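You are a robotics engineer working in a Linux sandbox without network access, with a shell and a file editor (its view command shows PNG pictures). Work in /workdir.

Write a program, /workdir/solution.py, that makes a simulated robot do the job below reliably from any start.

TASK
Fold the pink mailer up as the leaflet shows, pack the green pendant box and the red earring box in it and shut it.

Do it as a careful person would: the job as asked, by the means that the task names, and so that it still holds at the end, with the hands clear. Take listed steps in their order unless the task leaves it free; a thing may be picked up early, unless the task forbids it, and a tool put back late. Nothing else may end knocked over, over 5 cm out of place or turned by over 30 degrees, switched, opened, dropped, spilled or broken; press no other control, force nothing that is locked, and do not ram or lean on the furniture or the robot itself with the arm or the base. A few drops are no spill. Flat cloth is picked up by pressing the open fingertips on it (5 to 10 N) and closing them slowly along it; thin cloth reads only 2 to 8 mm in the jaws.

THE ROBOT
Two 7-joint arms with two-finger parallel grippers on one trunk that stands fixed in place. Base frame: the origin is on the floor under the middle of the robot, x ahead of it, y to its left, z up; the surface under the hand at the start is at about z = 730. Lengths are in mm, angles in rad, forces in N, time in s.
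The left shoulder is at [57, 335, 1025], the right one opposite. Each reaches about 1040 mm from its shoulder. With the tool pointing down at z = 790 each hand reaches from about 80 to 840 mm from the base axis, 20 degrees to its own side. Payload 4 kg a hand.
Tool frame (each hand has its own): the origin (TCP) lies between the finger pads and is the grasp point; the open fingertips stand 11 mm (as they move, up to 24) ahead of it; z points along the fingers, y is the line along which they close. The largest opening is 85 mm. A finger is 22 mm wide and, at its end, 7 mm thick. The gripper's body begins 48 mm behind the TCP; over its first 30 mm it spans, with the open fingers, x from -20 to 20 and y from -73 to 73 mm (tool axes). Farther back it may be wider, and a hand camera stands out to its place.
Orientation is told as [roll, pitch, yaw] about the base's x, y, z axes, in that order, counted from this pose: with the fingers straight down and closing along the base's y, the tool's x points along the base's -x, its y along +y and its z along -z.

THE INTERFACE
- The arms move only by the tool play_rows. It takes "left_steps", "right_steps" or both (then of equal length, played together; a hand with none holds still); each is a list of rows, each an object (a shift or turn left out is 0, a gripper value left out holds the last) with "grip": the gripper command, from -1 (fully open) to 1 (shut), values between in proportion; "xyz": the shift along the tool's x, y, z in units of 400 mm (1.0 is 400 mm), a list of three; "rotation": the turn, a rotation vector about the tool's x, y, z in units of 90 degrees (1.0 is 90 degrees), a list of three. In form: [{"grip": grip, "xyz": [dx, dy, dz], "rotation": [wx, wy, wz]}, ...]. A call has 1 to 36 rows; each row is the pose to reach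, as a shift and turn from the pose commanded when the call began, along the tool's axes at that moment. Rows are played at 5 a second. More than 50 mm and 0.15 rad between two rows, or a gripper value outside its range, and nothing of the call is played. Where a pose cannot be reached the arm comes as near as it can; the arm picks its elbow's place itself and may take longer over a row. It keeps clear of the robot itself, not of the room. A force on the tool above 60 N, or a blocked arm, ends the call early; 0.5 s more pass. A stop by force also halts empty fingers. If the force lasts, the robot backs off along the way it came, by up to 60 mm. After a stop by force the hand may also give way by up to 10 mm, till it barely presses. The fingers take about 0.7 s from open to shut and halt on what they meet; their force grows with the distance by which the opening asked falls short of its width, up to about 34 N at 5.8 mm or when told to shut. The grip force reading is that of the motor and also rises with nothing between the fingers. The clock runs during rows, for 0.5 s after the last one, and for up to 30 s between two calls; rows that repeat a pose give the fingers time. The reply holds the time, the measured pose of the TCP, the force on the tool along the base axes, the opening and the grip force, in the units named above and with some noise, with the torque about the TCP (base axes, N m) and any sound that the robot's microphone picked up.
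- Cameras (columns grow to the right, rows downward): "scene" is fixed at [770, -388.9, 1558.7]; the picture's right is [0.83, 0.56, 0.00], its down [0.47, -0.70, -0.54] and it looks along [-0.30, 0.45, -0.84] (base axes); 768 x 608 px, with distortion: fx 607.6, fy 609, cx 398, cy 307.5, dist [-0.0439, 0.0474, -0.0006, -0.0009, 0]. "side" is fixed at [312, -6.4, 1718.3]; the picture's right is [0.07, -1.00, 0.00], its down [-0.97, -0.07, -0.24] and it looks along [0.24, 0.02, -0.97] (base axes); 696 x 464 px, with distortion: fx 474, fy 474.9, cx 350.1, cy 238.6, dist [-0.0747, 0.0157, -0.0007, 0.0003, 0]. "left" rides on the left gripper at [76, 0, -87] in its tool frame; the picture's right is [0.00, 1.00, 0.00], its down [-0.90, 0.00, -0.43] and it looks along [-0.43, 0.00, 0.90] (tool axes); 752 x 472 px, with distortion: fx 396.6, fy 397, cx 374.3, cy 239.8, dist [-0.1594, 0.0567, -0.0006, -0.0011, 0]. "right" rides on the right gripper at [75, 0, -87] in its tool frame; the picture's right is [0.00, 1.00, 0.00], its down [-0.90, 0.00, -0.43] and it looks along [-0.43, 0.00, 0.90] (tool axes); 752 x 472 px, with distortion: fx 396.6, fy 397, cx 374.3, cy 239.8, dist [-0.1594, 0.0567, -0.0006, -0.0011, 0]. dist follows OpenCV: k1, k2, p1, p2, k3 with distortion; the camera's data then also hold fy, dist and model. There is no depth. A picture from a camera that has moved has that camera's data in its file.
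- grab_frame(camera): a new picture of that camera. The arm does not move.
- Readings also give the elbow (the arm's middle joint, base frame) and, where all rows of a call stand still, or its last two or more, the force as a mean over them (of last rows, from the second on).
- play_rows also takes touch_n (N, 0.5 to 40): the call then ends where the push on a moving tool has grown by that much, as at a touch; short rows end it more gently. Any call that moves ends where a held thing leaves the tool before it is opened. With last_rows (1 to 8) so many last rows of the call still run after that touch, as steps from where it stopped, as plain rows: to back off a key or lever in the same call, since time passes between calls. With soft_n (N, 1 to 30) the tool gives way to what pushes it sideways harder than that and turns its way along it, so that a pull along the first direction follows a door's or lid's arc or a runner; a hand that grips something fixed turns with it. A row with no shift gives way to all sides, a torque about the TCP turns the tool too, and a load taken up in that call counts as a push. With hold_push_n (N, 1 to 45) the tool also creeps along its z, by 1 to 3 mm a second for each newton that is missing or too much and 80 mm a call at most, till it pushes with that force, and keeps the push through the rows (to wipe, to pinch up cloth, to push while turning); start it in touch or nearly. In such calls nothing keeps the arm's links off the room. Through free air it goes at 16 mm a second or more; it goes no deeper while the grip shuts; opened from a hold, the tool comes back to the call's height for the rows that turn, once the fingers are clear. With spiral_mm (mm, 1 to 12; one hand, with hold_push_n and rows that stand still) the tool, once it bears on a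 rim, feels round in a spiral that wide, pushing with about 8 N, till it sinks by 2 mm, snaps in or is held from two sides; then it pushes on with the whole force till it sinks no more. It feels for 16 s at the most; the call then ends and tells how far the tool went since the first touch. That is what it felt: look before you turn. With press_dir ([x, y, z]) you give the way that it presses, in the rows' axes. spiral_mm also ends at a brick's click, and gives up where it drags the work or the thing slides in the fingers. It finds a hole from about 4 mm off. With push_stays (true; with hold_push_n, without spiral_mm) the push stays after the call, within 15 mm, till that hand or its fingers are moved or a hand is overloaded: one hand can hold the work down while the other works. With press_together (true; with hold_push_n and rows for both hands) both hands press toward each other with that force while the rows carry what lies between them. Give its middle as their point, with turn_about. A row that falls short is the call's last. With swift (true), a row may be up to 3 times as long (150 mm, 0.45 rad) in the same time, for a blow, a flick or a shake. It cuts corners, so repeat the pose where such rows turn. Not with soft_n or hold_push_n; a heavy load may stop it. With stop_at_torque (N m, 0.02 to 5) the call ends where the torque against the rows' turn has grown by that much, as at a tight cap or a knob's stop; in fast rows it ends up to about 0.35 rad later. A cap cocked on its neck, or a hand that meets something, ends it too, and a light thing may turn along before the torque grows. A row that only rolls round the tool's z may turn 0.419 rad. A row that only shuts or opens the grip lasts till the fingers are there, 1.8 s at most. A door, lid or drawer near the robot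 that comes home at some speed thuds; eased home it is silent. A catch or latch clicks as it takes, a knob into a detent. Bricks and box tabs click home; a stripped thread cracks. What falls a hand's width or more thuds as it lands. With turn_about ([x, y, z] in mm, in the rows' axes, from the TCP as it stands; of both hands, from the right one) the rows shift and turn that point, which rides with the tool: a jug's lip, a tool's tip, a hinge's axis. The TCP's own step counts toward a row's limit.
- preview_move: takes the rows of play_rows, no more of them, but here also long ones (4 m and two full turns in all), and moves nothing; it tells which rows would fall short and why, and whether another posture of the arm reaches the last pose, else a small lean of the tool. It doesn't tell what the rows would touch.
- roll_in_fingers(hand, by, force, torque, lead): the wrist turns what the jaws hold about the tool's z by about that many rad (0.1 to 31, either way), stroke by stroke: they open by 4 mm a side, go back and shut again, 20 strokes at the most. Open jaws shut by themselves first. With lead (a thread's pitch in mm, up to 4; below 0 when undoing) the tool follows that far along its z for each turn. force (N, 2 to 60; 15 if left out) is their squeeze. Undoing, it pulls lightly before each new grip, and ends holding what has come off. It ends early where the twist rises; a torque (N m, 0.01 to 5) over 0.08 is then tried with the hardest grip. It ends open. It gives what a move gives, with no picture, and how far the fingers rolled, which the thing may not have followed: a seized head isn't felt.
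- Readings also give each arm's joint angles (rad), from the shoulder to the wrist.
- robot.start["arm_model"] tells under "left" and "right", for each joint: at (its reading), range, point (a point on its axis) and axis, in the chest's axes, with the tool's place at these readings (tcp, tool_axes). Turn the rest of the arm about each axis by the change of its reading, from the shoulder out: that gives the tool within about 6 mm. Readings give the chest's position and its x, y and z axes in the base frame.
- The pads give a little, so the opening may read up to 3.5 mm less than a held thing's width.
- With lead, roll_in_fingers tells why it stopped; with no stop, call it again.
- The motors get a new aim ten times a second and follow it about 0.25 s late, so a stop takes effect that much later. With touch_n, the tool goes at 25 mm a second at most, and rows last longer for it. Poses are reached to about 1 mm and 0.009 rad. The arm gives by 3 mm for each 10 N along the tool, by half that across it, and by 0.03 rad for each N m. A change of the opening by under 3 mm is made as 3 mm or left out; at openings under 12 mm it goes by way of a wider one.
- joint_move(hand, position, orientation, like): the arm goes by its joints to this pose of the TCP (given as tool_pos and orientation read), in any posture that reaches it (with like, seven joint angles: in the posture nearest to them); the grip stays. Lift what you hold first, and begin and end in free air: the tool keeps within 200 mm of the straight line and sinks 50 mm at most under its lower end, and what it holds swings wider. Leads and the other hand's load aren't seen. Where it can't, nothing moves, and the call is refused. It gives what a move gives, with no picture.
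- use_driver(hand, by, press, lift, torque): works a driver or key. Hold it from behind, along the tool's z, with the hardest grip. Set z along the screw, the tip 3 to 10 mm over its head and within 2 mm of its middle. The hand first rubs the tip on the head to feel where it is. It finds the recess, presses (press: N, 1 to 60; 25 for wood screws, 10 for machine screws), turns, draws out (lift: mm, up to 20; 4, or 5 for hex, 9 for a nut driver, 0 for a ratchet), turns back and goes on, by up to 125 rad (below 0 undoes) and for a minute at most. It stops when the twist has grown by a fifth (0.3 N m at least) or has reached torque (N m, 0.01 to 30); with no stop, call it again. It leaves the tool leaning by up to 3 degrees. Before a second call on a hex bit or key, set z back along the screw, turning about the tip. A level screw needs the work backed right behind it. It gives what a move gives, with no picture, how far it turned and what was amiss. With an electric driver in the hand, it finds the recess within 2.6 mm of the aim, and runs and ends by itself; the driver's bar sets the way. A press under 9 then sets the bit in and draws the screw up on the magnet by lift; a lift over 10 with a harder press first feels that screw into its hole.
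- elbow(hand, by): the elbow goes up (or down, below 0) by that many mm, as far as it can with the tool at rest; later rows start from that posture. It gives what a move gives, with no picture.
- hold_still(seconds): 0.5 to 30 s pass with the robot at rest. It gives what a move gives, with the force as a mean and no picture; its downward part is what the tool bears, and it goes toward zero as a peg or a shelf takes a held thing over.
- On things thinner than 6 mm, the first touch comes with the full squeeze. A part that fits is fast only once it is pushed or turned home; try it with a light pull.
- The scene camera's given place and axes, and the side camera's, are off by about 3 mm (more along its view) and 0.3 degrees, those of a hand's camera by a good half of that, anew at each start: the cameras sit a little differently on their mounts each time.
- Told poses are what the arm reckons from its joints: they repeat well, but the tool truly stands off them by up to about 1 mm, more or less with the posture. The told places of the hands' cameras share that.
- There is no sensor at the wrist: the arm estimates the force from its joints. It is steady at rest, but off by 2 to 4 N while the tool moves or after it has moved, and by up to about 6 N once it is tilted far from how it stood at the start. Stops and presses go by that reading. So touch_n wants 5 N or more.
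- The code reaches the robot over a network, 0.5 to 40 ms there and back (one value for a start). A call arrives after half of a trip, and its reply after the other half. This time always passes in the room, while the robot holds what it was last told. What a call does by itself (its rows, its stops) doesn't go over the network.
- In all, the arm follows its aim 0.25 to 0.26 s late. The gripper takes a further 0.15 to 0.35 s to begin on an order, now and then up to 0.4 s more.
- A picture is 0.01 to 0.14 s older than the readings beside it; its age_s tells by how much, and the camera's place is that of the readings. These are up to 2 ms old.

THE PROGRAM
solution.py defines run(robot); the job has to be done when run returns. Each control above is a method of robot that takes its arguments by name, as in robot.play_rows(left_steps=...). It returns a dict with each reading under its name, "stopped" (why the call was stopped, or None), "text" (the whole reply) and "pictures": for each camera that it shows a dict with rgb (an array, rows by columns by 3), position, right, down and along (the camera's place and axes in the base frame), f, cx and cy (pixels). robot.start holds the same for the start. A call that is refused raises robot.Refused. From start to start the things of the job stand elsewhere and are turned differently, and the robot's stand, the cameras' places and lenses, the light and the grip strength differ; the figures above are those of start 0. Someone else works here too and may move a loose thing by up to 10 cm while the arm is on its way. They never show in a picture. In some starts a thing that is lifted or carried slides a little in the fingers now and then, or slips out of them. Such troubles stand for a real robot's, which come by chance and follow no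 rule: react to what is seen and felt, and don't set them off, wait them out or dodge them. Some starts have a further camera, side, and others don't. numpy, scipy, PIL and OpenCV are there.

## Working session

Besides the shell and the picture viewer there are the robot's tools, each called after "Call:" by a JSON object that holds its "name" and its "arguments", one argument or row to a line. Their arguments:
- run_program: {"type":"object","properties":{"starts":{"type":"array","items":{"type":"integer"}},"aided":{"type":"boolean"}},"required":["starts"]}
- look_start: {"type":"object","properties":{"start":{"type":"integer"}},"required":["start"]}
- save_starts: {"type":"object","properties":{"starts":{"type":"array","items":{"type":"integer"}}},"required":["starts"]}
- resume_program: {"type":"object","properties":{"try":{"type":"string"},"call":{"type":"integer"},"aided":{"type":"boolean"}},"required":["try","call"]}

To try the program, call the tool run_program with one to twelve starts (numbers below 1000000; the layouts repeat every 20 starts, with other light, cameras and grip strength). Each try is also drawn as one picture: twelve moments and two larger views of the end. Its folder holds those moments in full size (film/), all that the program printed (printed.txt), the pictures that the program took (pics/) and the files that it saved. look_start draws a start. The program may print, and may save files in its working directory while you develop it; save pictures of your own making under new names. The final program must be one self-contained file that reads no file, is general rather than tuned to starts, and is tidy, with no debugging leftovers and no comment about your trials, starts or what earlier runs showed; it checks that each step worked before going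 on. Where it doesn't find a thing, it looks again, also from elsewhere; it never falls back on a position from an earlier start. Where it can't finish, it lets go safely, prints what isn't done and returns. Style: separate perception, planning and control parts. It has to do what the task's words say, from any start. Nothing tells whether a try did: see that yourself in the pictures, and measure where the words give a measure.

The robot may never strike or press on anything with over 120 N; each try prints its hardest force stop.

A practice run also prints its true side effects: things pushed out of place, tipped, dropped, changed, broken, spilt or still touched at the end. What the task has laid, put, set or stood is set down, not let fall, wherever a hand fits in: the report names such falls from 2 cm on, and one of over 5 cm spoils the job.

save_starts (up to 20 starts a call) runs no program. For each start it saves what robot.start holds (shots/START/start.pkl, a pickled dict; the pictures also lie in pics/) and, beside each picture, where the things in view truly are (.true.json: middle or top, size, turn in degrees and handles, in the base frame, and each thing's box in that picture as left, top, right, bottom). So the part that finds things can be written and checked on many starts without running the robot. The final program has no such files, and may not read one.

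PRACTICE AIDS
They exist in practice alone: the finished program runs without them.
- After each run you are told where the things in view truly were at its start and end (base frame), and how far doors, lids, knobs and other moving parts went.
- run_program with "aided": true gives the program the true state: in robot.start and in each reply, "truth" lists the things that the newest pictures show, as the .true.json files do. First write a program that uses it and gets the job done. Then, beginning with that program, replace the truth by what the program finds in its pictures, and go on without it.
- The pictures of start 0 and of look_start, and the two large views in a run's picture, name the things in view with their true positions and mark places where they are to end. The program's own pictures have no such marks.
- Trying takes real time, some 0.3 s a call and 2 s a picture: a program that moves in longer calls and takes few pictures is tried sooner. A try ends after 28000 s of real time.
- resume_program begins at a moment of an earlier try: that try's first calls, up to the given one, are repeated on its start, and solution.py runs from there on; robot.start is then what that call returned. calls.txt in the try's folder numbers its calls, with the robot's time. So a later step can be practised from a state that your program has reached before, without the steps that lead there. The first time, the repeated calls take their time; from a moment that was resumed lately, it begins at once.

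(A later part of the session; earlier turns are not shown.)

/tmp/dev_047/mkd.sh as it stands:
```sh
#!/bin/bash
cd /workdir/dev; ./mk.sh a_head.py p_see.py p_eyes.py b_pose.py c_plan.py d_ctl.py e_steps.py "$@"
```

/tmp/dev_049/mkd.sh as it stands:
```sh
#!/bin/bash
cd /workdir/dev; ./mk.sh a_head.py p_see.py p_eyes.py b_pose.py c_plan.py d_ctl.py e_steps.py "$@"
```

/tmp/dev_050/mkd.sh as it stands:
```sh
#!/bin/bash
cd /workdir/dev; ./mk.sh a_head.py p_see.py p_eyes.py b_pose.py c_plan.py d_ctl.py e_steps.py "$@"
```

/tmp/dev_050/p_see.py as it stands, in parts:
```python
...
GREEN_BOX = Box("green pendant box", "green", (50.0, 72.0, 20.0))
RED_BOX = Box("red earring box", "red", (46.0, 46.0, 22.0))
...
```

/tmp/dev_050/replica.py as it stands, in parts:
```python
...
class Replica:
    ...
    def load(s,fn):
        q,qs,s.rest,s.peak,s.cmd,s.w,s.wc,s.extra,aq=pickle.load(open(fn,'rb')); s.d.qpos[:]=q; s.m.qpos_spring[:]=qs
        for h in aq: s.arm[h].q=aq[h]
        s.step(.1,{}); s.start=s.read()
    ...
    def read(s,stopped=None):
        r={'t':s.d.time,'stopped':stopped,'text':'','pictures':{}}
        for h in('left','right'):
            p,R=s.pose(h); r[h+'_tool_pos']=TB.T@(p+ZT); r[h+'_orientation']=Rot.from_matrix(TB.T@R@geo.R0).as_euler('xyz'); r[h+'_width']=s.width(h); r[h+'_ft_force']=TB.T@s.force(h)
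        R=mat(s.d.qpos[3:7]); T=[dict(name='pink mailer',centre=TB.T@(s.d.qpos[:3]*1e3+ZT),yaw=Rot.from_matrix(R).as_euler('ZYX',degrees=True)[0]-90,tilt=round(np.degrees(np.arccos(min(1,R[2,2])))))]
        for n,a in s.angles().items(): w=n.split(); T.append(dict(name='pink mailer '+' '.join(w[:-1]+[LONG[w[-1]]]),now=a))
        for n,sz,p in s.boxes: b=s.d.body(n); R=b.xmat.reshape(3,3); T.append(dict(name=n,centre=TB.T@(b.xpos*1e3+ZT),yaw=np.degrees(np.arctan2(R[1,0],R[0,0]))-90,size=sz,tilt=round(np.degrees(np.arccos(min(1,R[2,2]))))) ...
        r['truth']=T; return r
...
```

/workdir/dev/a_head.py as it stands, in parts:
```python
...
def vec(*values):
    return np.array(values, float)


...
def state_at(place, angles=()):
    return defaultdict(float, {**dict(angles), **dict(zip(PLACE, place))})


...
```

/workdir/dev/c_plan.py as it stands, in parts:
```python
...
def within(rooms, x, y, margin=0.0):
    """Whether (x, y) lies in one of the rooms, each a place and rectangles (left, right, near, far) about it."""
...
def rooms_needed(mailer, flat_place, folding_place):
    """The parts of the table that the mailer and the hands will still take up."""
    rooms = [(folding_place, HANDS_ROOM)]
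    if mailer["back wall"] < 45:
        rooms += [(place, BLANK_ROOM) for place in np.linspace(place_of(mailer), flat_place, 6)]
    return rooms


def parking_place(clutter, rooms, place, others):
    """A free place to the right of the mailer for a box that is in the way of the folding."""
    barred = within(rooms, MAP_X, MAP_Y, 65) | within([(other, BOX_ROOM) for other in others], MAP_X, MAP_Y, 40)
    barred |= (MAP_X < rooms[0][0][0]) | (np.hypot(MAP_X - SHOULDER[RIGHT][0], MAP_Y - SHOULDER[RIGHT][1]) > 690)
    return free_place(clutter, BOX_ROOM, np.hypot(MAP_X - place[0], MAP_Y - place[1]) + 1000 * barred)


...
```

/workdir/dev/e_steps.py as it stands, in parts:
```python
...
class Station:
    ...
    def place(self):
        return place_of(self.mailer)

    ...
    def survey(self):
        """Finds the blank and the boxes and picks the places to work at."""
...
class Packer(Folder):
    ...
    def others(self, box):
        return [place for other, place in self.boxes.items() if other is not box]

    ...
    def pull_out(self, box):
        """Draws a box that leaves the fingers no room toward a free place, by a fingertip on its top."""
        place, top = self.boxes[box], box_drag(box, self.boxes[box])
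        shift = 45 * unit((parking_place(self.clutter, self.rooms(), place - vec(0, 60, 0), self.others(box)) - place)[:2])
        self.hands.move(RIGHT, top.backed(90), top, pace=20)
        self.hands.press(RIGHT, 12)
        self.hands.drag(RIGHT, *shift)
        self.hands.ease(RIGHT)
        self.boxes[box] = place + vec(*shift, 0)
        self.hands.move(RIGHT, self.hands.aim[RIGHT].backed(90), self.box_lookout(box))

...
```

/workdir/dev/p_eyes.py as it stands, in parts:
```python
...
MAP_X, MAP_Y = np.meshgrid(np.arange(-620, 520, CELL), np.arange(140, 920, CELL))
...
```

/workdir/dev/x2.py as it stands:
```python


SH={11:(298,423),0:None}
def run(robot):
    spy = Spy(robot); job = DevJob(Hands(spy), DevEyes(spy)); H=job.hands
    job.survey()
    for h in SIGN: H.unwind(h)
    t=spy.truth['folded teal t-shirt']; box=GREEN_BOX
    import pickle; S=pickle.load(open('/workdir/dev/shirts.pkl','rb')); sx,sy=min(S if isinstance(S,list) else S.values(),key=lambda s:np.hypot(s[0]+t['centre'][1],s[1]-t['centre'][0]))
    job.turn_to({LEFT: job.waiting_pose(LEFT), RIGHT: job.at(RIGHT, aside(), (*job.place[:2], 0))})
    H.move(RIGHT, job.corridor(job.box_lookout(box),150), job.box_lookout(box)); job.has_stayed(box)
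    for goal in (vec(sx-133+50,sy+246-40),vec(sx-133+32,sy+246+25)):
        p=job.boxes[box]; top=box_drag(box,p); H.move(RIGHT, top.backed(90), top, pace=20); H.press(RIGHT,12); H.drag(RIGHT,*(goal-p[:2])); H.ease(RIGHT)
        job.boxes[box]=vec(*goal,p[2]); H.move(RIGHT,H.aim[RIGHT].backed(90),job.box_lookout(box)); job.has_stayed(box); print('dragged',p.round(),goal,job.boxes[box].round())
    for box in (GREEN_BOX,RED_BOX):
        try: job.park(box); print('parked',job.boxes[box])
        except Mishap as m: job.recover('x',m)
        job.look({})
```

Call:
{"name": "run_program", "arguments": {
  "starts": [31,19,6],
  "aided": true
}}

```text
start 31: the program ran to its end; ended at 103 s after 64 calls; force stops 0; side effects: none; picture: runs/052_start31/film.png
truly, at the start (base frame, mm): pink mailer middle [323.0, 48.0, 731.0], turned -70.0 degrees; green pendant box middle [593.0, -145.0, 740.0], turned -99.0 degrees; pink mailer inside top [327.0, 49.0, 733.0], turned -70.0 degrees; red earring box middle [503.0, -140.0, 741.0], turned -106.0 degrees; pink mailer tuck flap middle [560.0, 135.0, 731.0], turned to -0.0 degrees (shut 90.0, open 0.0); pink mailer lid middle [484.0, 107.0, 731.0], turned to -0.0 degrees (shut 90.0, open 0.0); pink mailer left lid wing middle [451.0, 197.0, 731.0], turned to 0.0 degrees (shut 90.0, open 0.0); pink mailer back wall middle [404.0, 78.0, 731.0], turned to -0.0 degrees (shut 90.0, open 0.0); pink mailer right lid wing middle [517.0, 17.0, 731.0], turned to 0.0 degrees (shut 90.0, open 0.0); pink mailer left back ear middle [367.0, 175.0, 731.0], turned to 0.0 degrees (shut 90.0, open 0.0); folded teal t-shirt middle [415.0, -301.0, 760.0], turned -89.0 degrees; mailer leaflet middle [765.0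, 49.0, 863.0], turned -89.0 degrees; pink mailer right back ear middle [439.0, -20.0, 731.0], turned to 0.0 degrees (shut 90.0, open 0.0); folded teal t-shirt middle [423.0, -298.0, 740.0], turned -91.0 degrees; pink mailer left outer wall middle [283.0, 157.0, 731.0], turned to -0.0 degrees (shut 90.0, open 0.0); pink mailer left wall top middle [270.0, 190.0, 731.0], turned to 0.0 degrees (shut 90.0, open 0.0)
truly, at the end (base frame, mm): pink mailer middle [323.0, 48.0, 731.0], turned -70.0 degrees; green pendant box middle [692.0, -202.0, 740.0], turned -90.0 degrees; pink mailer inside top [327.0, 49.0, 733.0], turned -70.0 degrees; red earring box middle [584.0, -142.0, 741.0], turned -90.0 degrees; pink mailer left wall top middle [270.0, 190.0, 731.0], turned to 0.0 degrees (shut 90.0, open 0.0); pink mailer left outer wall middle [283.0, 157.0, 731.0], turned to -0.0 degrees (shut 90.0, open 0.0); pink mailer right wall top middle [375.0, -95.0, 731.0], turned to 0.0 degrees (shut 90.0, open 0.0); pink mailer right outer wall middle [363.0, -61.0, 731.0], turned to -0.0 degrees (shut 90.0, open 0.0); pink mailer left inner wall middle [258.0, 223.0, 731.0], turned to 0.0 degrees (shut 90.0, open 0.0); pink mailer right inner wall middle [388.0, -128.0, 731.0], turned to 0.0 degrees (shut 90.0, open 0.0); pink mailer right front ear middle [279.0, -79.0, 731.0], turned to -0.0 degrees (shut 90.0, open 0.0); pink mailer left back ear middle [367.0, 175.0, 731.0], turned to 0.0 degrees (shut 90.0, open 0.0); pink mailer left front ear middle [207.0, 116.0, 731.0], turned to -0.0 degrees (shut 90.0, open 0.0); pink mailer right back ear middle [439.0, -20.0, 731.0], turned to 0.0 degrees (shut 90.0, open 0.0); pink mailer front wall middle [242.0, 18.0, 731.0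], turned to 0.0 degrees (shut 90.0, open 0.0); pink mailer back wall middle [404.0, 78.0, 731.0], turned to -0.0 degrees (shut 90.0, open 0.0)
truly, parts that move: pink mailer tuck flap turns from 90 (shut) to 0 (open) degrees: -0 at the start, -0 to -0 on the way, -0 at the end; pink mailer lid turns from 90 (shut) to 0 (open) degrees: -0 at the start, -0 to -0 on the way, -0 at the end; pink mailer left lid wing turns from 90 (shut) to 0 (open) degrees: 0 at the start, 0 to 0 on the way, 0 at the end; pink mailer back wall turns from 90 (shut) to 0 (open) degrees: -0 at the start, -0 to -0 on the way, -0 at the end; pink mailer right lid wing turns from 90 (shut) to 0 (open) degrees: 0 at the start, 0 to 0 on the way, 0 at the end; pink mailer left back ear turns from 90 (shut) to 0 (open) degrees: 0 at the start, 0 to 0 on the way, 0 at the end; pink mailer right back ear turns from 90 (shut) to 0 (open) degrees: 0 at the start, 0 to 0 on the way, 0 at the end; pink mailer left outer wall turns from 90 (shut) to 0 (open) degrees: -0 at the start, -0 to -0 on the way, -0 at the end
dragged [145. 594.  -9.] [215. 629.] [214. 629.  -9.]
dragged [214. 629.  -9.] [197. 694.] [199. 693.  -9.]
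parked [202. 692.   0.]
parked [142. 584.   0.]

start 19: the program ran to its end; ended at 99 s after 72 calls; force stops 0; side effects: none; picture: runs/052_start19/film.png
truly, at the start (base frame, mm): pink mailer middle [361.0, 264.0, 731.0], turned -111.0 degrees; green pendant box middle [603.0, 29.0, 740.0], turned -83.0 degrees; pink mailer inside top [365.0, 262.0, 733.0], turned -111.0 degrees; red earring box middle [494.0, 23.0, 741.0], turned -90.0 degrees; pink flannel middle [609.0, -423.0, 749.0], its own corners [[602.0, -442.0, 731.0], [640.0, -512.0, 731.0], [664.0, -470.0, 749.0], [532.0, -362.0, 731.0]], 23% lying open; yellow duster middle [370.0, -438.0, 742.0], its own corners [[471.0, -392.0, 739.0], [443.0, -459.0, 737.0], [286.0, -507.0, 731.0], [272.0, -371.0, 731.0]], 40% lying open; pink mailer left back ear middle [477.0, 331.0, 731.0], turned to 0.0 degrees (shut 90.0, open 0.0); pink mailer left wall top middle [415.0, 406.0, 731.0], turned to 0.0 degrees (shut 90.0, open 0.0); pink mailer left inner wall middle [427.0, 439.0, 731.0], turned to 0.0 degrees (shut 90.0, open 0.0); pink mailer left outer wall middle [402.0, 372.0, 731.0], turned to -0.0 degrees (shut 90.0, open 0.0); pink mailer left lid wing middle [555.0, 293.0, 731.0], turned to 0.0 degrees (shut 90.0, open 0.0); pink mailer back wall middle [442.0, 233.0, 731.0], turned to -0.0 degrees (shut 90.0, open 0.0); pink mailer left front ear middle [318.0, 391.0, 731.0], turned to -0.0 degrees (shut 90.0, open 0.0); pink mailer lid middle [522.0, 203.0, 731.0], turned to -0.0 degrees (shut 90.0, open 0.0); pink mailer front wall middle [281.0, 294.0, 731.0], turned to 0.0 degrees (shut 90.0, open 0.0); purple t-shirt middle [396.0, 635.0, 754.0], its own corners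 (two of the hem, then the upper outer ends) [[352.0, 657.0, 735.0], [384.0, 653.0, 736.0], [334.0, 666.0, 737.0], [426.0, 582.0, 735.0]], the middle of its top edge [403.0, 704.0, 736.0], 28% lying open
truly, at the end (base frame, mm): pink mailer middle [361.0, 264.0, 731.0], turned -111.0 degrees; green pendant box middle [692.0, -70.0, 740.0], turned -90.0 degrees; pink mailer inside top [365.0, 262.0, 733.0], turned -111.0 degrees; red earring box middle [588.0, -12.0, 741.0], turned -90.0 degrees; pink mailer left front ear middle [318.0, 391.0, 731.0], turned to -0.0 degrees (shut 90.0, open 0.0); pink mailer right outer wall middle [320.0, 155.0, 731.0], turned to -0.0 degrees (shut 90.0, open 0.0); pink mailer right back ear middle [404.0, 136.0, 731.0], turned to 0.0 degrees (shut 90.0, open 0.0); pink mailer right wall top middle [308.0, 121.0, 731.0], turned to 0.0 degrees (shut 90.0, open 0.0); pink mailer right inner wall middle [295.0, 88.0, 731.0], turned to 0.0 degrees (shut 90.0, open 0.0); pink mailer front wall middle [281.0, 294.0, 731.0], turned to 0.0 degrees (shut 90.0, open 0.0); pink mailer left outer wall middle [402.0, 372.0, 731.0], turned to -0.0 degrees (shut 90.0, open 0.0); pink mailer right front ear middle [245.0, 196.0, 731.0], turned to -0.0 degrees (shut 90.0, open 0.0); pink mailer left wall top middle [415.0, 406.0, 731.0], turned to 0.0 degrees (shut 90.0, open 0.0); pink mailer right lid wing middle [488.0, 113.0, 731.0], turned to 0.0 degrees (shut 90.0, open 0.0); pink mailer back wall middle [442.0, 233.0, 731.0], turned to -0.0 degrees (shut 90.0, open 0.0); pink mailer left inner wall middle [427.0, 439.0, 731.0], turned to 0.0 degrees (shut 90.0, open 0.0)
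truly, parts that move: pink mailer left back ear turns from 90 (shut) to 0 (open) degrees: 0 at the start, 0 to 0 on the way, 0 at the end; pink mailer left wall top turns from 90 (shut) to 0 (open) degrees: 0 at the start, 0 to 0 on the way, 0 at the end; pink mailer left inner wall turns from 90 (shut) to 0 (open) degrees: 0 at the start, 0 to 0 on the way, 0 at the end; pink mailer left outer wall turns from 90 (shut) to 0 (open) degrees: -0 at the start, -0 to -0 on the way, -0 at the end; pink mailer left lid wing turns from 90 (shut) to 0 (open) degrees: 0 at the start, 0 to 0 on the way, 0 at the end; pink mailer back wall turns from 90 (shut) to 0 (open) degrees: -0 at the start, -0 to -0 on the way, -0 at the end; pink mailer left front ear turns from 90 (shut) to 0 (open) degrees: -0 at the start, -0 to -0 on the way, -0 at the end; pink mailer lid turns from 90 (shut) to 0 (open) degrees: -0 at the start, -0 to -0 on the way, -0 at the end
dragged [-28. 605.   7.] [ 65. 679.] [ 64. 678.   9.]
dragged [ 64. 678.   9.] [ 47. 744.] [ 47. 742.   9.]
parked [ 70. 692.   0.]
parked [ 10. 590.   0.]

start 6: the program ran to its end; ended at 115 s after 68 calls; force stops 0; side effects: none; picture: runs/052_start6/film.png
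truly, at the start (base frame, mm): pink mailer middle [354.0, -13.0, 731.0], turned -100.0 degrees; green pendant box middle [598.0, -216.0, 740.0], turned -80.0 degrees; pink mailer inside top [358.0, -14.0, 733.0], turned -100.0 degrees; red earring box middle [469.0, -209.0, 741.0], turned -90.0 degrees; folded teal t-shirt middle [415.0, -352.0, 760.0], turned -89.0 degrees; pink mailer left lid wing middle [540.0, 51.0, 731.0], turned to 0.0 degrees (shut 90.0, open 0.0); pink mailer left back ear middle [456.0, 74.0, 731.0], turned to 0.0 degrees (shut 90.0, open 0.0); folded teal t-shirt middle [423.0, -348.0, 740.0], turned -91.0 degrees; pink mailer left inner wall middle [387.0, 171.0, 731.0], turned to 0.0 degrees (shut 90.0, open 0.0); pink mailer left wall top middle [381.0, 136.0, 731.0], turned to 0.0 degrees (shut 90.0, open 0.0); pink mailer left outer wall middle [374.0, 101.0, 731.0], turned to -0.0 degrees (shut 90.0, open 0.0); pink mailer lid middle [523.0, -43.0, 731.0], turned to -0.0 degrees (shut 90.0, open 0.0); pink mailer back wall middle [439.0, -28.0, 731.0], turned to -0.0 degrees (shut 90.0, open 0.0); pink mailer right lid wing middle [506.0, -138.0, 731.0], turned to 0.0 degrees (shut 90.0, open 0.0); pink mailer tuck flap middle [602.0, -58.0, 731.0], turned to -0.0 degrees (shut 90.0, open 0.0); mailer leaflet middle [767.0, -15.0, 863.0], turned -88.0 degrees
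truly, at the end (base frame, mm): pink mailer middle [354.0, -13.0, 731.0], turned -100.0 degrees; green pendant box middle [686.0, -256.0, 740.0], turned -90.0 degrees; pink mailer inside top [358.0, -14.0, 733.0], turned -100.0 degrees; red earring box middle [577.0, -249.0, 741.0], turned 0.0 degrees; pink mailer left front ear middle [288.0, 104.0, 731.0], turned to -0.0 degrees (shut 90.0, open 0.0); pink mailer right outer wall middle [333.0, -127.0, 731.0], turned to -0.0 degrees (shut 90.0, open 0.0); pink mailer right wall top middle [327.0, -163.0, 731.0], turned to 0.0 degrees (shut 90.0, open 0.0); pink mailer right inner wall middle [321.0, -197.0, 731.0], turned to 0.0 degrees (shut 90.0, open 0.0); pink mailer right back ear middle [419.0, -130.0, 731.0], turned to 0.0 degrees (shut 90.0, open 0.0); pink mailer left outer wall middle [374.0, 101.0, 731.0], turned to -0.0 degrees (shut 90.0, open 0.0); pink mailer left wall top middle [381.0, 136.0, 731.0], turned to 0.0 degrees (shut 90.0, open 0.0); pink mailer right front ear middle [252.0, -100.0, 731.0], turned to -0.0 degrees (shut 90.0, open 0.0); pink mailer left inner wall middle [387.0, 171.0, 731.0], turned to 0.0 degrees (shut 90.0, open 0.0); pink mailer front wall middle [269.0, 2.0, 731.0], turned to 0.0 degrees (shut 90.0, open 0.0); pink mailer back wall middle [439.0, -28.0, 731.0], turned to -0.0 degrees (shut 90.0, open 0.0); pink mailer right lid wing middle [506.0, -138.0, 731.0], turned to 0.0 degrees (shut 90.0, open 0.0)
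truly, parts that move: pink mailer left lid wing turns from 90 (shut) to 0 (open) degrees: 0 at the start, 0 to 0 on the way, 0 at the end; pink mailer left back ear turns from 90 (shut) to 0 (open) degrees: 0 at the start, 0 to 0 on the way, 0 at the end; pink mailer left inner wall turns from 90 (shut) to 0 (open) degrees: 0 at the start, 0 to 0 on the way, 0 at the end; pink mailer left wall top turns from 90 (shut) to 0 (open) degrees: 0 at the start, 0 to 0 on the way, 0 at the end; pink mailer left outer wall turns from 90 (shut) to 0 (open) degrees: -0 at the start, -0 to -0 on the way, -0 at the end; pink mailer lid turns from 90 (shut) to 0 (open) degrees: -0 at the start, -0 to -0 on the way, -0 at the end; pink mailer back wall turns from 90 (shut) to 0 (open) degrees: -0 at the start, -0 to -0 on the way, -0 at the end; pink mailer right lid wing turns from 90 (shut) to 0 (open) degrees: 0 at the start, 0 to 0 on the way, 0 at the end
dragged [216. 600.  10.] [265. 629.] [281. 564.   6.]
dragged [281. 564.   6.] [247. 694.] [248. 691.   2.]
parked [256. 686.   0.]
parked [250. 578.   0.]
```

```bash
cd /workdir/runs; for s in 31 19; do echo "-- $s"; sed 's/|j[-0-9,]*\]/]/g; s/park:[0-9]*\///' 052_start$s/log.txt | grep -v "press\|ease\|look:\|LOOK" | awk '/BOX/{printf "  [%s]", $3; next} {printf "\n%s", substr($0,1,105)}' | grep "touches\|reach_round\|pull_out\|pick\|unwind\|withdraw" | head -34; done;  grep "unwind" 052_start*/log.txt | grep "L\[.*R\[" | cut -c1-220
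```

```text
-- 31
#8 t11 unwind:930 L[-106,75,400|0,1,-1|w85] 
#9 t24 unwind:933 L[-107,74,400|0,-0,0|w85] R[132,-13,292|-0,2,0|w85] 
#10 t25 unwind:935 L[-107,74,292|0,-1,1|w85] 
#29 t54 pick R[340,211,151|-2,1,-1|w72] 
#30 t56 reach_round R[340,212,126|-2,1,0|w72]   [0.8,0.5,-0.0]
#32 t57 reach_round R[354,256,108|-1,0,1|w72] 
#33 t61 touches R[357,261,35|-2,0,2|w69]   [0.6,-0.3,0.0]
#35 t62 touches R[358,262,7|-1,-1,1|w69] 
#36 t64 pick R[358,263,7|-1,1,-0|w49] 
#37 t65 pick R[358,262,54|-1,1,-2|w49] 
#47 t80 pick R[264,36,149|-3,2,-1|w66] 
#48 t81 reach_round R[220,52,124|-2,1,-1|w66]   [-0.1,0.9,-0.8]
#50 t83 reach_round R[233,98,107|-2,0,-1|w66] 
#51 t86 touches R[237,103,35|-1,1,1|w66]   [-0.0,0.7,-0.7]
#53 t88 touches R[239,105,7|-2,0,1|w66] 
#54 t90 pick R[239,105,7|-2,0,-1|w45] 
#55 t91 pick R[239,105,54|-1,0,-1|w45] 
-- 19
#37 t52 pick R[173,416,150|-0,-1,2|w70] 
#38 t53 reach_round R[175,416,125|0,0,1|w70]   [0.5,1.0,0.1]
#40 t54 reach_round R[168,446,103|0,-1,3|w70] 
#41 t57 touches R[159,461,33|1,1,4|w70]   [0.0,1.3,0.2]
#43 t59 touches R[155,467,6|0,0,2|w70] 
#44 t61 pick R[154,467,6|-0,0,2|w49] 
#45 t62 pick R[154,468,53|0,-1,-1|w49]  @g47,742,9 z57
#56 t78 pick R[198,160,151|2,-0,1|w66] 
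#57 t79 reach_round R[199,159,125|1,2,1|w66]   [0.7,1.5,0.6]
#59 t80 reach_round R[182,203,108|1,0,2|w66] 
#60 t83 touches R[181,209,35|0,-0,2|w66]   [0.7,1.5,0.5]
#62 t85 touches R[179,212,7|0,-0,2|w66] 
#63 t87 pick R[179,212,7|-0,0,2|w45]  @r-21,494,0 z11
#64 t88 pick R[179,212,54|0,1,1|w45] 
052_start31/log.txt:#9 t24 unwind:933 L[-107,74,400|0,-0,0|w85|j-61,39,-116,96,21,80,95] R[132,-13,292|-0,2,0|w85|j-33,9,-61,111,-18,54,133] 
052_start6/log.txt:#9 t18 unwind:933 L[-123,-17,400|2,-2,1|w85|j-52,34,-110,95,19,74,94] R[127,26,292|1,2,2|w85|j74,0,67,116,-29,63,156] 
052_start6/log.txt:#12 t29 unwind:933 L[-123,-18,292|-0,-2,0|w85|j-49,37,-101,111,25,56,92] R[127,26,400|2,1,2|w85|j-56,37,-114,96,21,77,94] 
```

```bash
cd /workdir/dev; python3 - <<'E'
def sub(f,a,b,n=1):
    s=open(f).read(); assert s.count(a)==n,(f,a[:60],s.count(a)); open(f,'w').write(s.replace(a,b))
sub('c_plan.py','''    """A free place to the right of the mailer for a box that is in the way of the folding."""
''','''    """A free place for a box, to the right of the mailer and not far behind it."""
    x, y, _ = rooms[0][0]
''')
sub('c_plan.py','(MAP_X < rooms[0][0][0])','(MAP_X < x)')
sub('c_plan.py','np.hypot(MAP_X - place[0], MAP_Y - place[1]) + 1000 * barred','np.hypot(MAP_X - place[0], MAP_Y - min(place[1], y + 150)) + 1000 * barred')
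sub('e_steps.py','self.rooms(), place - vec(0, 60, 0), self.others(box))','self.rooms(), place, self.others(box))')
sub('x2.py','vec(sx-133+32,sy+246+25)','vec(sx-133+27,sy+246+70)')
E
python3 - <<'E'
from ana import *
SH=pickle.load(open('shirts.pkl','rb')); L=pickle.load(open('layouts.pkl','rb'))
tp=lambda t: vec(-t['centre'][1],t['centre'][0],(t['yaw']+270)%360-180)
for s in (21,23,24,25,26,29,30,31,33,39):
    c,A,B,_=pickle.load(open(f'/workdir/runs/050_start{s}/survey.pkl','rb')); T=L[s%20]; sx,sy=SH[s%20]
    rooms=rooms_needed(state_at(tp(T['pink mailer'])),A,B); bx={b:tp(T[b.name]) for b in (GREEN_BOX,RED_BOX)}; o=''
    for b in bx:
        if within(rooms,*bx[b][:2],np.hypot(b.width,b.length)/2+4):
            bx[b]=parking_place(c,rooms,bx[b],[p for k,p in bx.items() if k is not b]); o+=f' {b.name[0]} foot{bx[b][1]-sy-246:.0f} edge{bx[b][0]-sx+133:.0f} shirt{bx[b][0]-sx:.0f},{bx[b][1]-sy:.0f}'
    p=parking_place(c,rooms[:1],vec(sx-100,sy+290,0),[bx[RED_BOX]]); print(s,o,'| far->',p[1]-sy-246,p[0]-sx+133)
E
./mkd.sh dev_log.py x2.py
```

```text
21  r foot-69 edge109 shirt-24,177 | far-> -117.0 -11.0
23  g foot-85 edge-11 shirt-144,161 r foot-85 edge79 shirt-54,161 | far-> -85.0 -11.0
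24  r foot-81 edge79 shirt-54,165 | far-> -111.0 -11.0
25  r foot-67 edge71 shirt-62,179 | far-> -79.0 -19.0
26  r foot-67 edge95 shirt-38,179 | far-> -85.0 5.0
29  | far-> -121.0 -21.0
30  r foot-73 edge107 shirt-26,173 | far-> -217.0 -31.0
31  r foot-73 edge73 shirt-60,173 | far-> -85.0 -17.0
33  r foot-81 edge73 shirt-60,165 | far-> -45.0 -17.0
39  g foot-123 edge-23 shirt-156,123 r foot-81 edge67 shirt-66,165 | far-> -123.0 -23.0
ok
```

Call:
{"name": "run_program", "arguments": {
  "starts": [31],
  "aided": true
}}

```text
start 31: the program ran to its end; ended at 119 s after 75 calls; force stops 0; side effects: none; picture: runs/053_start31/film.png
truly, at the start (base frame, mm): pink mailer middle [323.0, 48.0, 731.0], turned -70.0 degrees; green pendant box middle [593.0, -145.0, 740.0], turned -99.0 degrees; pink mailer inside top [327.0, 49.0, 733.0], turned -70.0 degrees; red earring box middle [503.0, -140.0, 741.0], turned -106.0 degrees; pink mailer tuck flap middle [560.0, 135.0, 731.0], turned to -0.0 degrees (shut 90.0, open 0.0); pink mailer lid middle [484.0, 107.0, 731.0], turned to -0.0 degrees (shut 90.0, open 0.0); pink mailer left lid wing middle [451.0, 197.0, 731.0], turned to 0.0 degrees (shut 90.0, open 0.0); pink mailer back wall middle [404.0, 78.0, 731.0], turned to -0.0 degrees (shut 90.0, open 0.0); pink mailer right lid wing middle [517.0, 17.0, 731.0], turned to 0.0 degrees (shut 90.0, open 0.0); pink mailer left back ear middle [367.0, 175.0, 731.0], turned to 0.0 degrees (shut 90.0, open 0.0); folded teal t-shirt middle [415.0, -301.0, 760.0], turned -89.0 degrees; mailer leaflet middle [765.0, 49.0, 863.0], turned -89.0 degrees; pink mailer right back ear middle [439.0, -20.0, 731.0], turned to 0.0 degrees (shut 90.0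, open 0.0); folded teal t-shirt middle [423.0, -298.0, 740.0], turned -91.0 degrees; pink mailer left outer wall middle [283.0, 157.0, 731.0], turned to -0.0 degrees (shut 90.0, open 0.0); pink mailer left wall top middle [270.0, 190.0, 731.0], turned to 0.0 degrees (shut 90.0, open 0.0)
truly, at the end (base frame, mm): pink mailer middle [323.0, 48.0, 731.0], turned -70.0 degrees; green pendant box middle [578.0, -189.0, 740.0], turned -90.0 degrees; pink mailer inside top [327.0, 49.0, 733.0], turned -70.0 degrees; red earring box middle [602.0, -279.0, 741.0], turned -90.0 degrees; pink mailer right wall top middle [375.0, -95.0, 731.0], turned to 0.0 degrees (shut 90.0, open 0.0); pink mailer right outer wall middle [363.0, -61.0, 731.0], turned to -0.0 degrees (shut 90.0, open 0.0); pink mailer left wall top middle [270.0, 190.0, 731.0], turned to 0.0 degrees (shut 90.0, open 0.0); pink mailer left outer wall middle [283.0, 157.0, 731.0], turned to -0.0 degrees (shut 90.0, open 0.0); pink mailer right inner wall middle [388.0, -128.0, 731.0], turned to 0.0 degrees (shut 90.0, open 0.0); pink mailer left inner wall middle [258.0, 223.0, 731.0], turned to 0.0 degrees (shut 90.0, open 0.0); pink mailer right front ear middle [279.0, -79.0, 731.0], turned to -0.0 degrees (shut 90.0, open 0.0); pink mailer left back ear middle [367.0, 175.0, 731.0], turned to 0.0 degrees (shut 90.0, open 0.0); pink mailer left front ear middle [207.0, 116.0, 731.0], turned to -0.0 degrees (shut 90.0, open 0.0); pink mailer right back ear middle [439.0, -20.0, 731.0], turned to 0.0 degrees (shut 90.0, open 0.0); pink mailer front wall middle [242.0, 18.0, 731.0], turned to 0.0 degrees (shut 90.0, open 0.0); pink mailer back wall middle [404.0, 78.0, 731.0], turned to -0.0 degrees (shut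 90.0, open 0.0)
truly, parts that move: pink mailer tuck flap turns from 90 (shut) to 0 (open) degrees: -0 at the start, -0 to -0 on the way, -0 at the end; pink mailer lid turns from 90 (shut) to 0 (open) degrees: -0 at the start, -0 to -0 on the way, -0 at the end; pink mailer left lid wing turns from 90 (shut) to 0 (open) degrees: 0 at the start, 0 to 0 on the way, 0 at the end; pink mailer back wall turns from 90 (shut) to 0 (open) degrees: -0 at the start, -0 to -0 on the way, -0 at the end; pink mailer right lid wing turns from 90 (shut) to 0 (open) degrees: 0 at the start, 0 to 0 on the way, 0 at the end; pink mailer left back ear turns from 90 (shut) to 0 (open) degrees: 0 at the start, 0 to 0 on the way, 0 at the end; pink mailer right back ear turns from 90 (shut) to 0 (open) degrees: 0 at the start, 0 to 0 on the way, 0 at the end; pink mailer left outer wall turns from 90 (shut) to 0 (open) degrees: -0 at the start, -0 to -0 on the way, -0 at the end
dragged [145. 594.  -9.] [215. 629.] [215. 627.  -8.]
dragged [215. 627.  -8.] [192. 739.] [193. 737.  -8.]
parked [190. 578.   0.]
parked [280. 602.   0.]
```

```bash
cd /workdir/runs; sed 's/|j[-0-9,]*\]/]/g; s/park:[0-9]*\///' 053_start31/log.txt | grep -v "look:\|LOOK" | awk '/BOX/{printf "  [%s]", $3; next} {printf "\n%s", substr($0,1,115)}' | awk '/pick/{f=1} f' | head -24; cd ../dev; ./mkd.sh dev_log.py; rm -rf /tmp/dev_054; cp -r /workdir/dev /tmp/dev_054
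```

```text
#29 t55 pick R[350,255,152|-2,1,-0|w72] 
#30 t56 reach_round R[350,255,126|-2,1,0|w72]   [0.7,0.4,0.1]
#32 t58 reach_round R[365,299,108|-2,-2,2|w70] 
#33 t61 touches R[367,301,70|-1,-3,1|w69]  @g195,738,-6 z10 STOP stopped in row 2 (right hand): the force on the to
#34 t62 reach_round R[364,297,132|-1,1,-1|w69] 
#35 t63 reach_round R[349,257,127|-2,2,-0|w69]   [0.9,0.4,-0.5]
#37 t65 pull_out R[371,309,29|-2,2,-2|w0] 
#38 t66 press R[371,308,25|0,2,3|w0] 
#39 t67 press R[372,308,25|-2,-1,8|w0] 
#40 t69 drag R[356,269,25|-1,5,7|w0]  @g194,697,-6 z10
#41 t70 ease R[354,266,28|-1,3,1|w0]  @g193,694,-6 z10
#42 t71 pull_out R[336,214,126|-1,2,-0|w70]   [0.6,0.7,-0.5]
#44 t72 reach_round R[348,260,108|-1,1,0|w70] 
#45 t76 touches R[353,265,36|-3,1,0|w70]   [1.2,0.0,-0.4]
#47 t78 touches R[354,267,9|-1,-1,3|w70] 
#48 t79 pick R[354,267,9|-2,1,2|w49] 
#49 t80 pick R[354,267,55|-2,1,-0|w49] 
#50 t82 park:1531 R[310,159,54|-1,1,-2|w49]  @g189,577,0 z56
#51 t83 set_down R[309,158,21|-2,1,1|w49] 
#52 t85 set_down R[311,160,9|-2,-0,1|w49]  STOP stopped in row 1 (right hand): the force on the tool changed by as 
#53 t87 set_down R[308,152,93|-2,1,-0|w55] 
#54 t89 park:1534 R[219,-105,268|-0,4,-2|w85]   [0.6,0.6,-0.3]  [-0.1,-0.0,-0.1]
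#58 t94 turn_to L[-227,156,269|1,1,-1|w85] R[218,-106,269|-2,3,-2|w85] 
#59 t97 pick R[264,36,149|-1,0,0|w66] 
ok
```

Call:
{"name": "run_program", "arguments": {
  "starts": [40,42,47,48,52,54,55,56,57,58,25,29],
  "aided": true
}}

```text
start 40: the program ran to its end; ended at 731 s after 366 calls; force stops 0; side effects: none; picture: runs/054_start40/film.png
truly, at the start (base frame, mm): pink mailer middle [476.0, 122.0, 731.0], turned -134.0 degrees; green pendant box middle [685.0, -175.0, 740.0], turned -107.0 degrees; pink mailer inside top [479.0, 119.0, 733.0], turned -134.0 degrees; red earring box middle [548.0, -150.0, 741.0], turned -92.0 degrees; yellow duster middle [420.0, -588.0, 742.0], its own corners [[521.0, -542.0, 739.0], [493.0, -609.0, 737.0], [336.0, -657.0, 731.0], [322.0, -521.0, 731.0]], 40% lying open; pink mailer left front ear middle [486.0, 256.0, 731.0], turned to -0.0 degrees (shut 90.0, open 0.0); pink mailer left outer wall middle [556.0, 206.0, 731.0], turned to -0.0 degrees (shut 90.0, open 0.0); pink mailer left wall top middle [581.0, 232.0, 731.0], turned to 0.0 degrees (shut 90.0, open 0.0); pink mailer front wall middle [414.0, 181.0, 731.0], turned to 0.0 degrees (shut 90.0, open 0.0); pink mailer left inner wall middle [605.0, 258.0, 731.0], turned to 0.0 degrees (shut 90.0, open 0.0); pink flannel middle [659.0, -573.0, 749.0], its own corners [[652.0, -592.0, 731.0], [690.0, -663.0, 731.0], [714.0, -620.0, 749.0], [582.0, -513.0, 731.0]], 23% lying open; pink mailer left back ear middle [610.0, 138.0, 731.0], turned to 0.0 degrees (shut 90.0, open 0.0); pink mailer back wall middle [539.0, 62.0, 731.0], turned to -0.0 degrees (shut 90.0, open 0.0); pink mailer right front ear middle [343.0, 105.0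, 731.0], turned to -0.0 degrees (shut 90.0, open 0.0); pink mailer right outer wall middle [396.0, 38.0, 731.0], turned to -0.0 degrees (shut 90.0, open 0.0); purple t-shirt middle [446.0, 485.0, 754.0], its own corners (two of the hem, then the upper outer ends) [[402.0, 507.0, 735.0], [434.0, 503.0, 736.0], [384.0, 516.0, 737.0], [477.0, 431.0, 735.0]], the middle of its top edge [454.0, 554.0, 736.0], 28% lying open
truly, at the end (base frame, mm): pink mailer middle [386.0, 63.0, 731.0], turned -91.0 degrees; green pendant box middle [389.0, 98.0, 743.0], turned -93.0 degrees; pink mailer inside top [390.0, 62.0, 733.0], turned -91.0 degrees; red earring box middle [387.0, 25.0, 744.0], turned -2.0 degrees; pink mailer right wall top middle [385.0, -18.0, 796.0], turned to 93.2 degrees (shut 90.0, open 0.0); pink mailer left wall top middle [388.0, 143.0, 796.0], turned to 92.1 degrees (shut 90.0, open 0.0); pink mailer right outer wall middle [384.0, -21.0, 764.0], turned to 89.6 degrees (shut 90.0, open 0.0); pink mailer right lid wing middle [386.0, -9.0, 770.0], turned to 90.7 degrees (shut 90.0, open 0.0); pink mailer right back ear middle [414.0, -18.0, 762.0], turned to 89.5 degrees (shut 90.0, open 0.0); pink mailer right inner wall middle [385.0, -14.0, 764.0], turned to 86.2 degrees (shut 90.0, open 0.0); pink mailer left front ear middle [358.0, 143.0, 763.0], turned to 89.5 degrees (shut 90.0, open 0.0); pink mailer right front ear middle [354.0, -17.0, 763.0], turned to 89.5 degrees (shut 90.0, open 0.0); pink mailer left outer wall middle [388.0, 146.0, 764.0], turned to 89.6 degrees (shut 90.0, open 0.0); pink mailer left inner wall middle [388.0, 139.0, 764.0], turned to 87.3 degrees (shut 90.0, open 0.0); pink mailer left lid wing middle [389.0,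 133.0, 770.0], turned to 92.5 degrees (shut 90.0, open 0.0); pink mailer left back ear middle [418.0, 142.0, 762.0], turned to 89.5 degrees (shut 90.0, open 0.0)
truly, parts that move: pink mailer left front ear turns from 90 (shut) to 0 (open) degrees: -0 at the start, -40.4 to 160.1 on the way, 89.5 at the end; pink mailer left outer wall turns from 90 (shut) to 0 (open) degrees: -0 at the start, -0.2 to 90.5 on the way, 89.6 at the end; pink mailer left wall top turns from 90 (shut) to 0 (open) degrees: 0 at the start, -3.7 to 93.7 on the way, 92.1 at the end; pink mailer front wall turns from 90 (shut) to 0 (open) degrees: 0 at the start, 0 to 151.8 on the way, 89.2 at the end; pink mailer left inner wall turns from 90 (shut) to 0 (open) degrees: 0 at the start, 0 to 110.5 on the way, 87.3 at the end; pink mailer left back ear turns from 90 (shut) to 0 (open) degrees: 0 at the start, -27.8 to 142.1 on the way, 89.5 at the end; pink mailer back wall turns from 90 (shut) to 0 (open) degrees: -0 at the start, -0 to 148.3 on the way, 91.2 at the end; pink mailer right front ear turns from 90 (shut) to 0 (open) degrees: -0 at the start, -40.4 to 155.5 on the way, 89.5 at the end
Done #364 t730
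back=91 flap=88 front=89 LBE=90 LFE=90 LI=87 LO=90 LS=92 LW=92 lid=91 RBE=90 RFE=90 RI=86 RO=90 RS=93 RW=91 -63,386,-1

start 42: the program ran to its end; ended at 789 s after 399 calls; force stops 0; side effects: none; picture: runs/054_start42/film.png
truly, at the start (base frame, mm): pink mailer middle [532.0, 44.0, 731.0], turned -85.0 degrees; green pendant box middle [741.0, -229.0, 740.0], turned -79.0 degrees; pink mailer inside top [536.0, 45.0, 733.0], turned -85.0 degrees; red earring box middle [641.0, -183.0, 741.0], turned -93.0 degrees; pink mailer left outer wall middle [521.0, 160.0, 731.0], turned to -0.0 degrees (shut 90.0, open 0.0); pink mailer left wall top middle [518.0, 196.0, 731.0], turned to 0.0 degrees (shut 90.0, open 0.0); pink mailer left back ear middle [607.0, 155.0, 731.0], turned to 0.0 degrees (shut 90.0, open 0.0); pink mailer left front ear middle [438.0, 140.0, 731.0], turned to -0.0 degrees (shut 90.0, open 0.0); pink mailer left inner wall middle [515.0, 231.0, 731.0], turned to 0.0 degrees (shut 90.0, open 0.0); pink mailer back wall middle [618.0, 52.0, 731.0], turned to -0.0 degrees (shut 90.0, open 0.0); pink mailer front wall middle [446.0, 37.0, 731.0], turned to 0.0 degrees (shut 90.0, open 0.0); pink mailer left lid wing middle [694.0, 155.0, 731.0], turned to 0.0 degrees (shut 90.0, open 0.0); pink mailer lid middle [702.0, 60.0, 731.0], turned to -0.0 degrees (shut 90.0, open 0.0); pink mailer right outer wall middle [542.0, -71.0, 731.0], turned to -0.0 degrees (shut 90.0, open 0.0); pink mailer right back ear middle [626.0, -51.0, 731.0], turned to 0.0 degrees (shut 90.0, open 0.0); pink mailer right front ear middle [456.0, -66.0, 731.0], turned to -0.0 degrees (shut 90.0, open 0.0)
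truly, at the end (base frame, mm): pink mailer middle [436.0, 37.0, 731.0], turned -90.0 degrees; green pendant box middle [436.0, 72.0, 743.0], turned -91.0 degrees; pink mailer inside top [440.0, 37.0, 733.0], turned -90.0 degrees; pink mailer right wall top middle [435.0, -43.0, 796.0], turned to 93.0 degrees (shut 90.0, open 0.0); pink mailer right outer wall middle [435.0, -46.0, 764.0], turned to 89.6 degrees (shut 90.0, open 0.0); pink mailer left wall top middle [436.0, 117.0, 796.0], turned to 92.5 degrees (shut 90.0, open 0.0); pink mailer right front ear middle [404.0, -43.0, 763.0], turned to 89.5 degrees (shut 90.0, open 0.0); pink mailer right lid wing middle [436.0, -34.0, 770.0], turned to 91.6 degrees (shut 90.0, open 0.0); pink mailer right inner wall middle [435.0, -39.0, 764.0], turned to 86.4 degrees (shut 90.0, open 0.0); pink mailer right back ear middle [464.0, -43.0, 762.0], turned to 89.5 degrees (shut 90.0, open 0.0); pink mailer left front ear middle [406.0, 117.0, 763.0], turned to 89.5 degrees (shut 90.0, open 0.0); pink mailer left outer wall middle [436.0, 121.0, 764.0], turned to 89.6 degrees (shut 90.0, open 0.0); pink mailer left inner wall middle [436.0, 114.0, 764.0], turned to 86.9 degrees (shut 90.0, open 0.0); pink mailer left lid wing middle [437.0, 108.0, 770.0], turned to 93.6 degrees (shut 90.0, open 0.0); pink mailer left back ear middle [466.0, 117.0, 762.0], turned to 89.5 degrees (shut 90.0, open 0.0); pink mailer lid middle [436.0, 37.0, 794.0], turned to 91.4 degrees (shut 90.0, open 0.0)
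truly, parts that move: pink mailer left outer wall turns from 90 (shut) to 0 (open) degrees: -0 at the start, -0.3 to 90.5 on the way, 89.6 at the end; pink mailer left wall top turns from 90 (shut) to 0 (open) degrees: 0 at the start, -5.4 to 98.5 on the way, 92.5 at the end; pink mailer left back ear turns from 90 (shut) to 0 (open) degrees: 0 at the start, -26.8 to 143.9 on the way, 89.5 at the end; pink mailer left front ear turns from 90 (shut) to 0 (open) degrees: -0 at the start, -39.8 to 160.2 on the way, 89.5 at the end; pink mailer left inner wall turns from 90 (shut) to 0 (open) degrees: 0 at the start, 0 to 109.8 on the way, 86.9 at the end; pink mailer back wall turns from 90 (shut) to 0 (open) degrees: -0 at the start, -0 to 147.7 on the way, 91.2 at the end; pink mailer front wall turns from 90 (shut) to 0 (open) degrees: 0 at the start, 0 to 151.7 on the way, 89.2 at the end; pink mailer left lid wing turns from 90 (shut) to 0 (open) degrees: 0 at the start, 0 to 160.4 on the way, 93.6 at the end
Done #397 t789
back=91 flap=88 front=89 LBE=90 LFE=90 LI=87 LO=90 LS=92 LW=94 lid=91 RBE=90 RFE=90 RI=86 RO=90 RS=93 RW=92 -37,436,0

start 47: the program ran to its end; ended at 722 s after 354 calls; force stops 0; side effects: none; picture: runs/054_start47/film.png
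truly, at the start (base frame, mm): pink mailer middle [438.0, 137.0, 731.0], turned -69.0 degrees; green pendant box middle [657.0, -91.0, 740.0], turned -118.0 degrees; pink mailer inside top [442.0, 138.0, 733.0], turned -69.0 degrees; red earring box middle [570.0, -110.0, 741.0], turned -89.0 degrees; folded teal t-shirt middle [515.0, -252.0, 760.0], turned -89.0 degrees; folded teal t-shirt middle [523.0, -248.0, 740.0], turned -91.0 degrees; pink mailer back wall middle [519.0, 168.0, 731.0], turned to -0.0 degrees (shut 90.0, open 0.0); pink mailer left back ear middle [480.0, 264.0, 731.0], turned to 0.0 degrees (shut 90.0, open 0.0); pink mailer left lid wing middle [563.0, 288.0, 731.0], turned to 0.0 degrees (shut 90.0, open 0.0); pink mailer lid middle [598.0, 198.0, 731.0], turned to -0.0 degrees (shut 90.0, open 0.0); pink mailer left outer wall middle [396.0, 245.0, 731.0], turned to -0.0 degrees (shut 90.0, open 0.0); pink mailer right inner wall middle [505.0, -38.0, 731.0], turned to 0.0 degrees (shut 90.0, open 0.0); pink mailer left wall top middle [383.0, 278.0, 731.0], turned to 0.0 degrees (shut 90.0, open 0.0); pink mailer right back ear middle [555.0, 70.0, 731.0], turned to 0.0 degrees (shut 90.0, open 0.0); pink mailer left inner wall middle [371.0, 311.0, 731.0], turned to 0.0 degrees (shut 90.0, open 0.0); pink mailer right wall top middle [493.0, -5.0, 731.0], turned to 0.0 degrees (shut 90.0, open 0.0)
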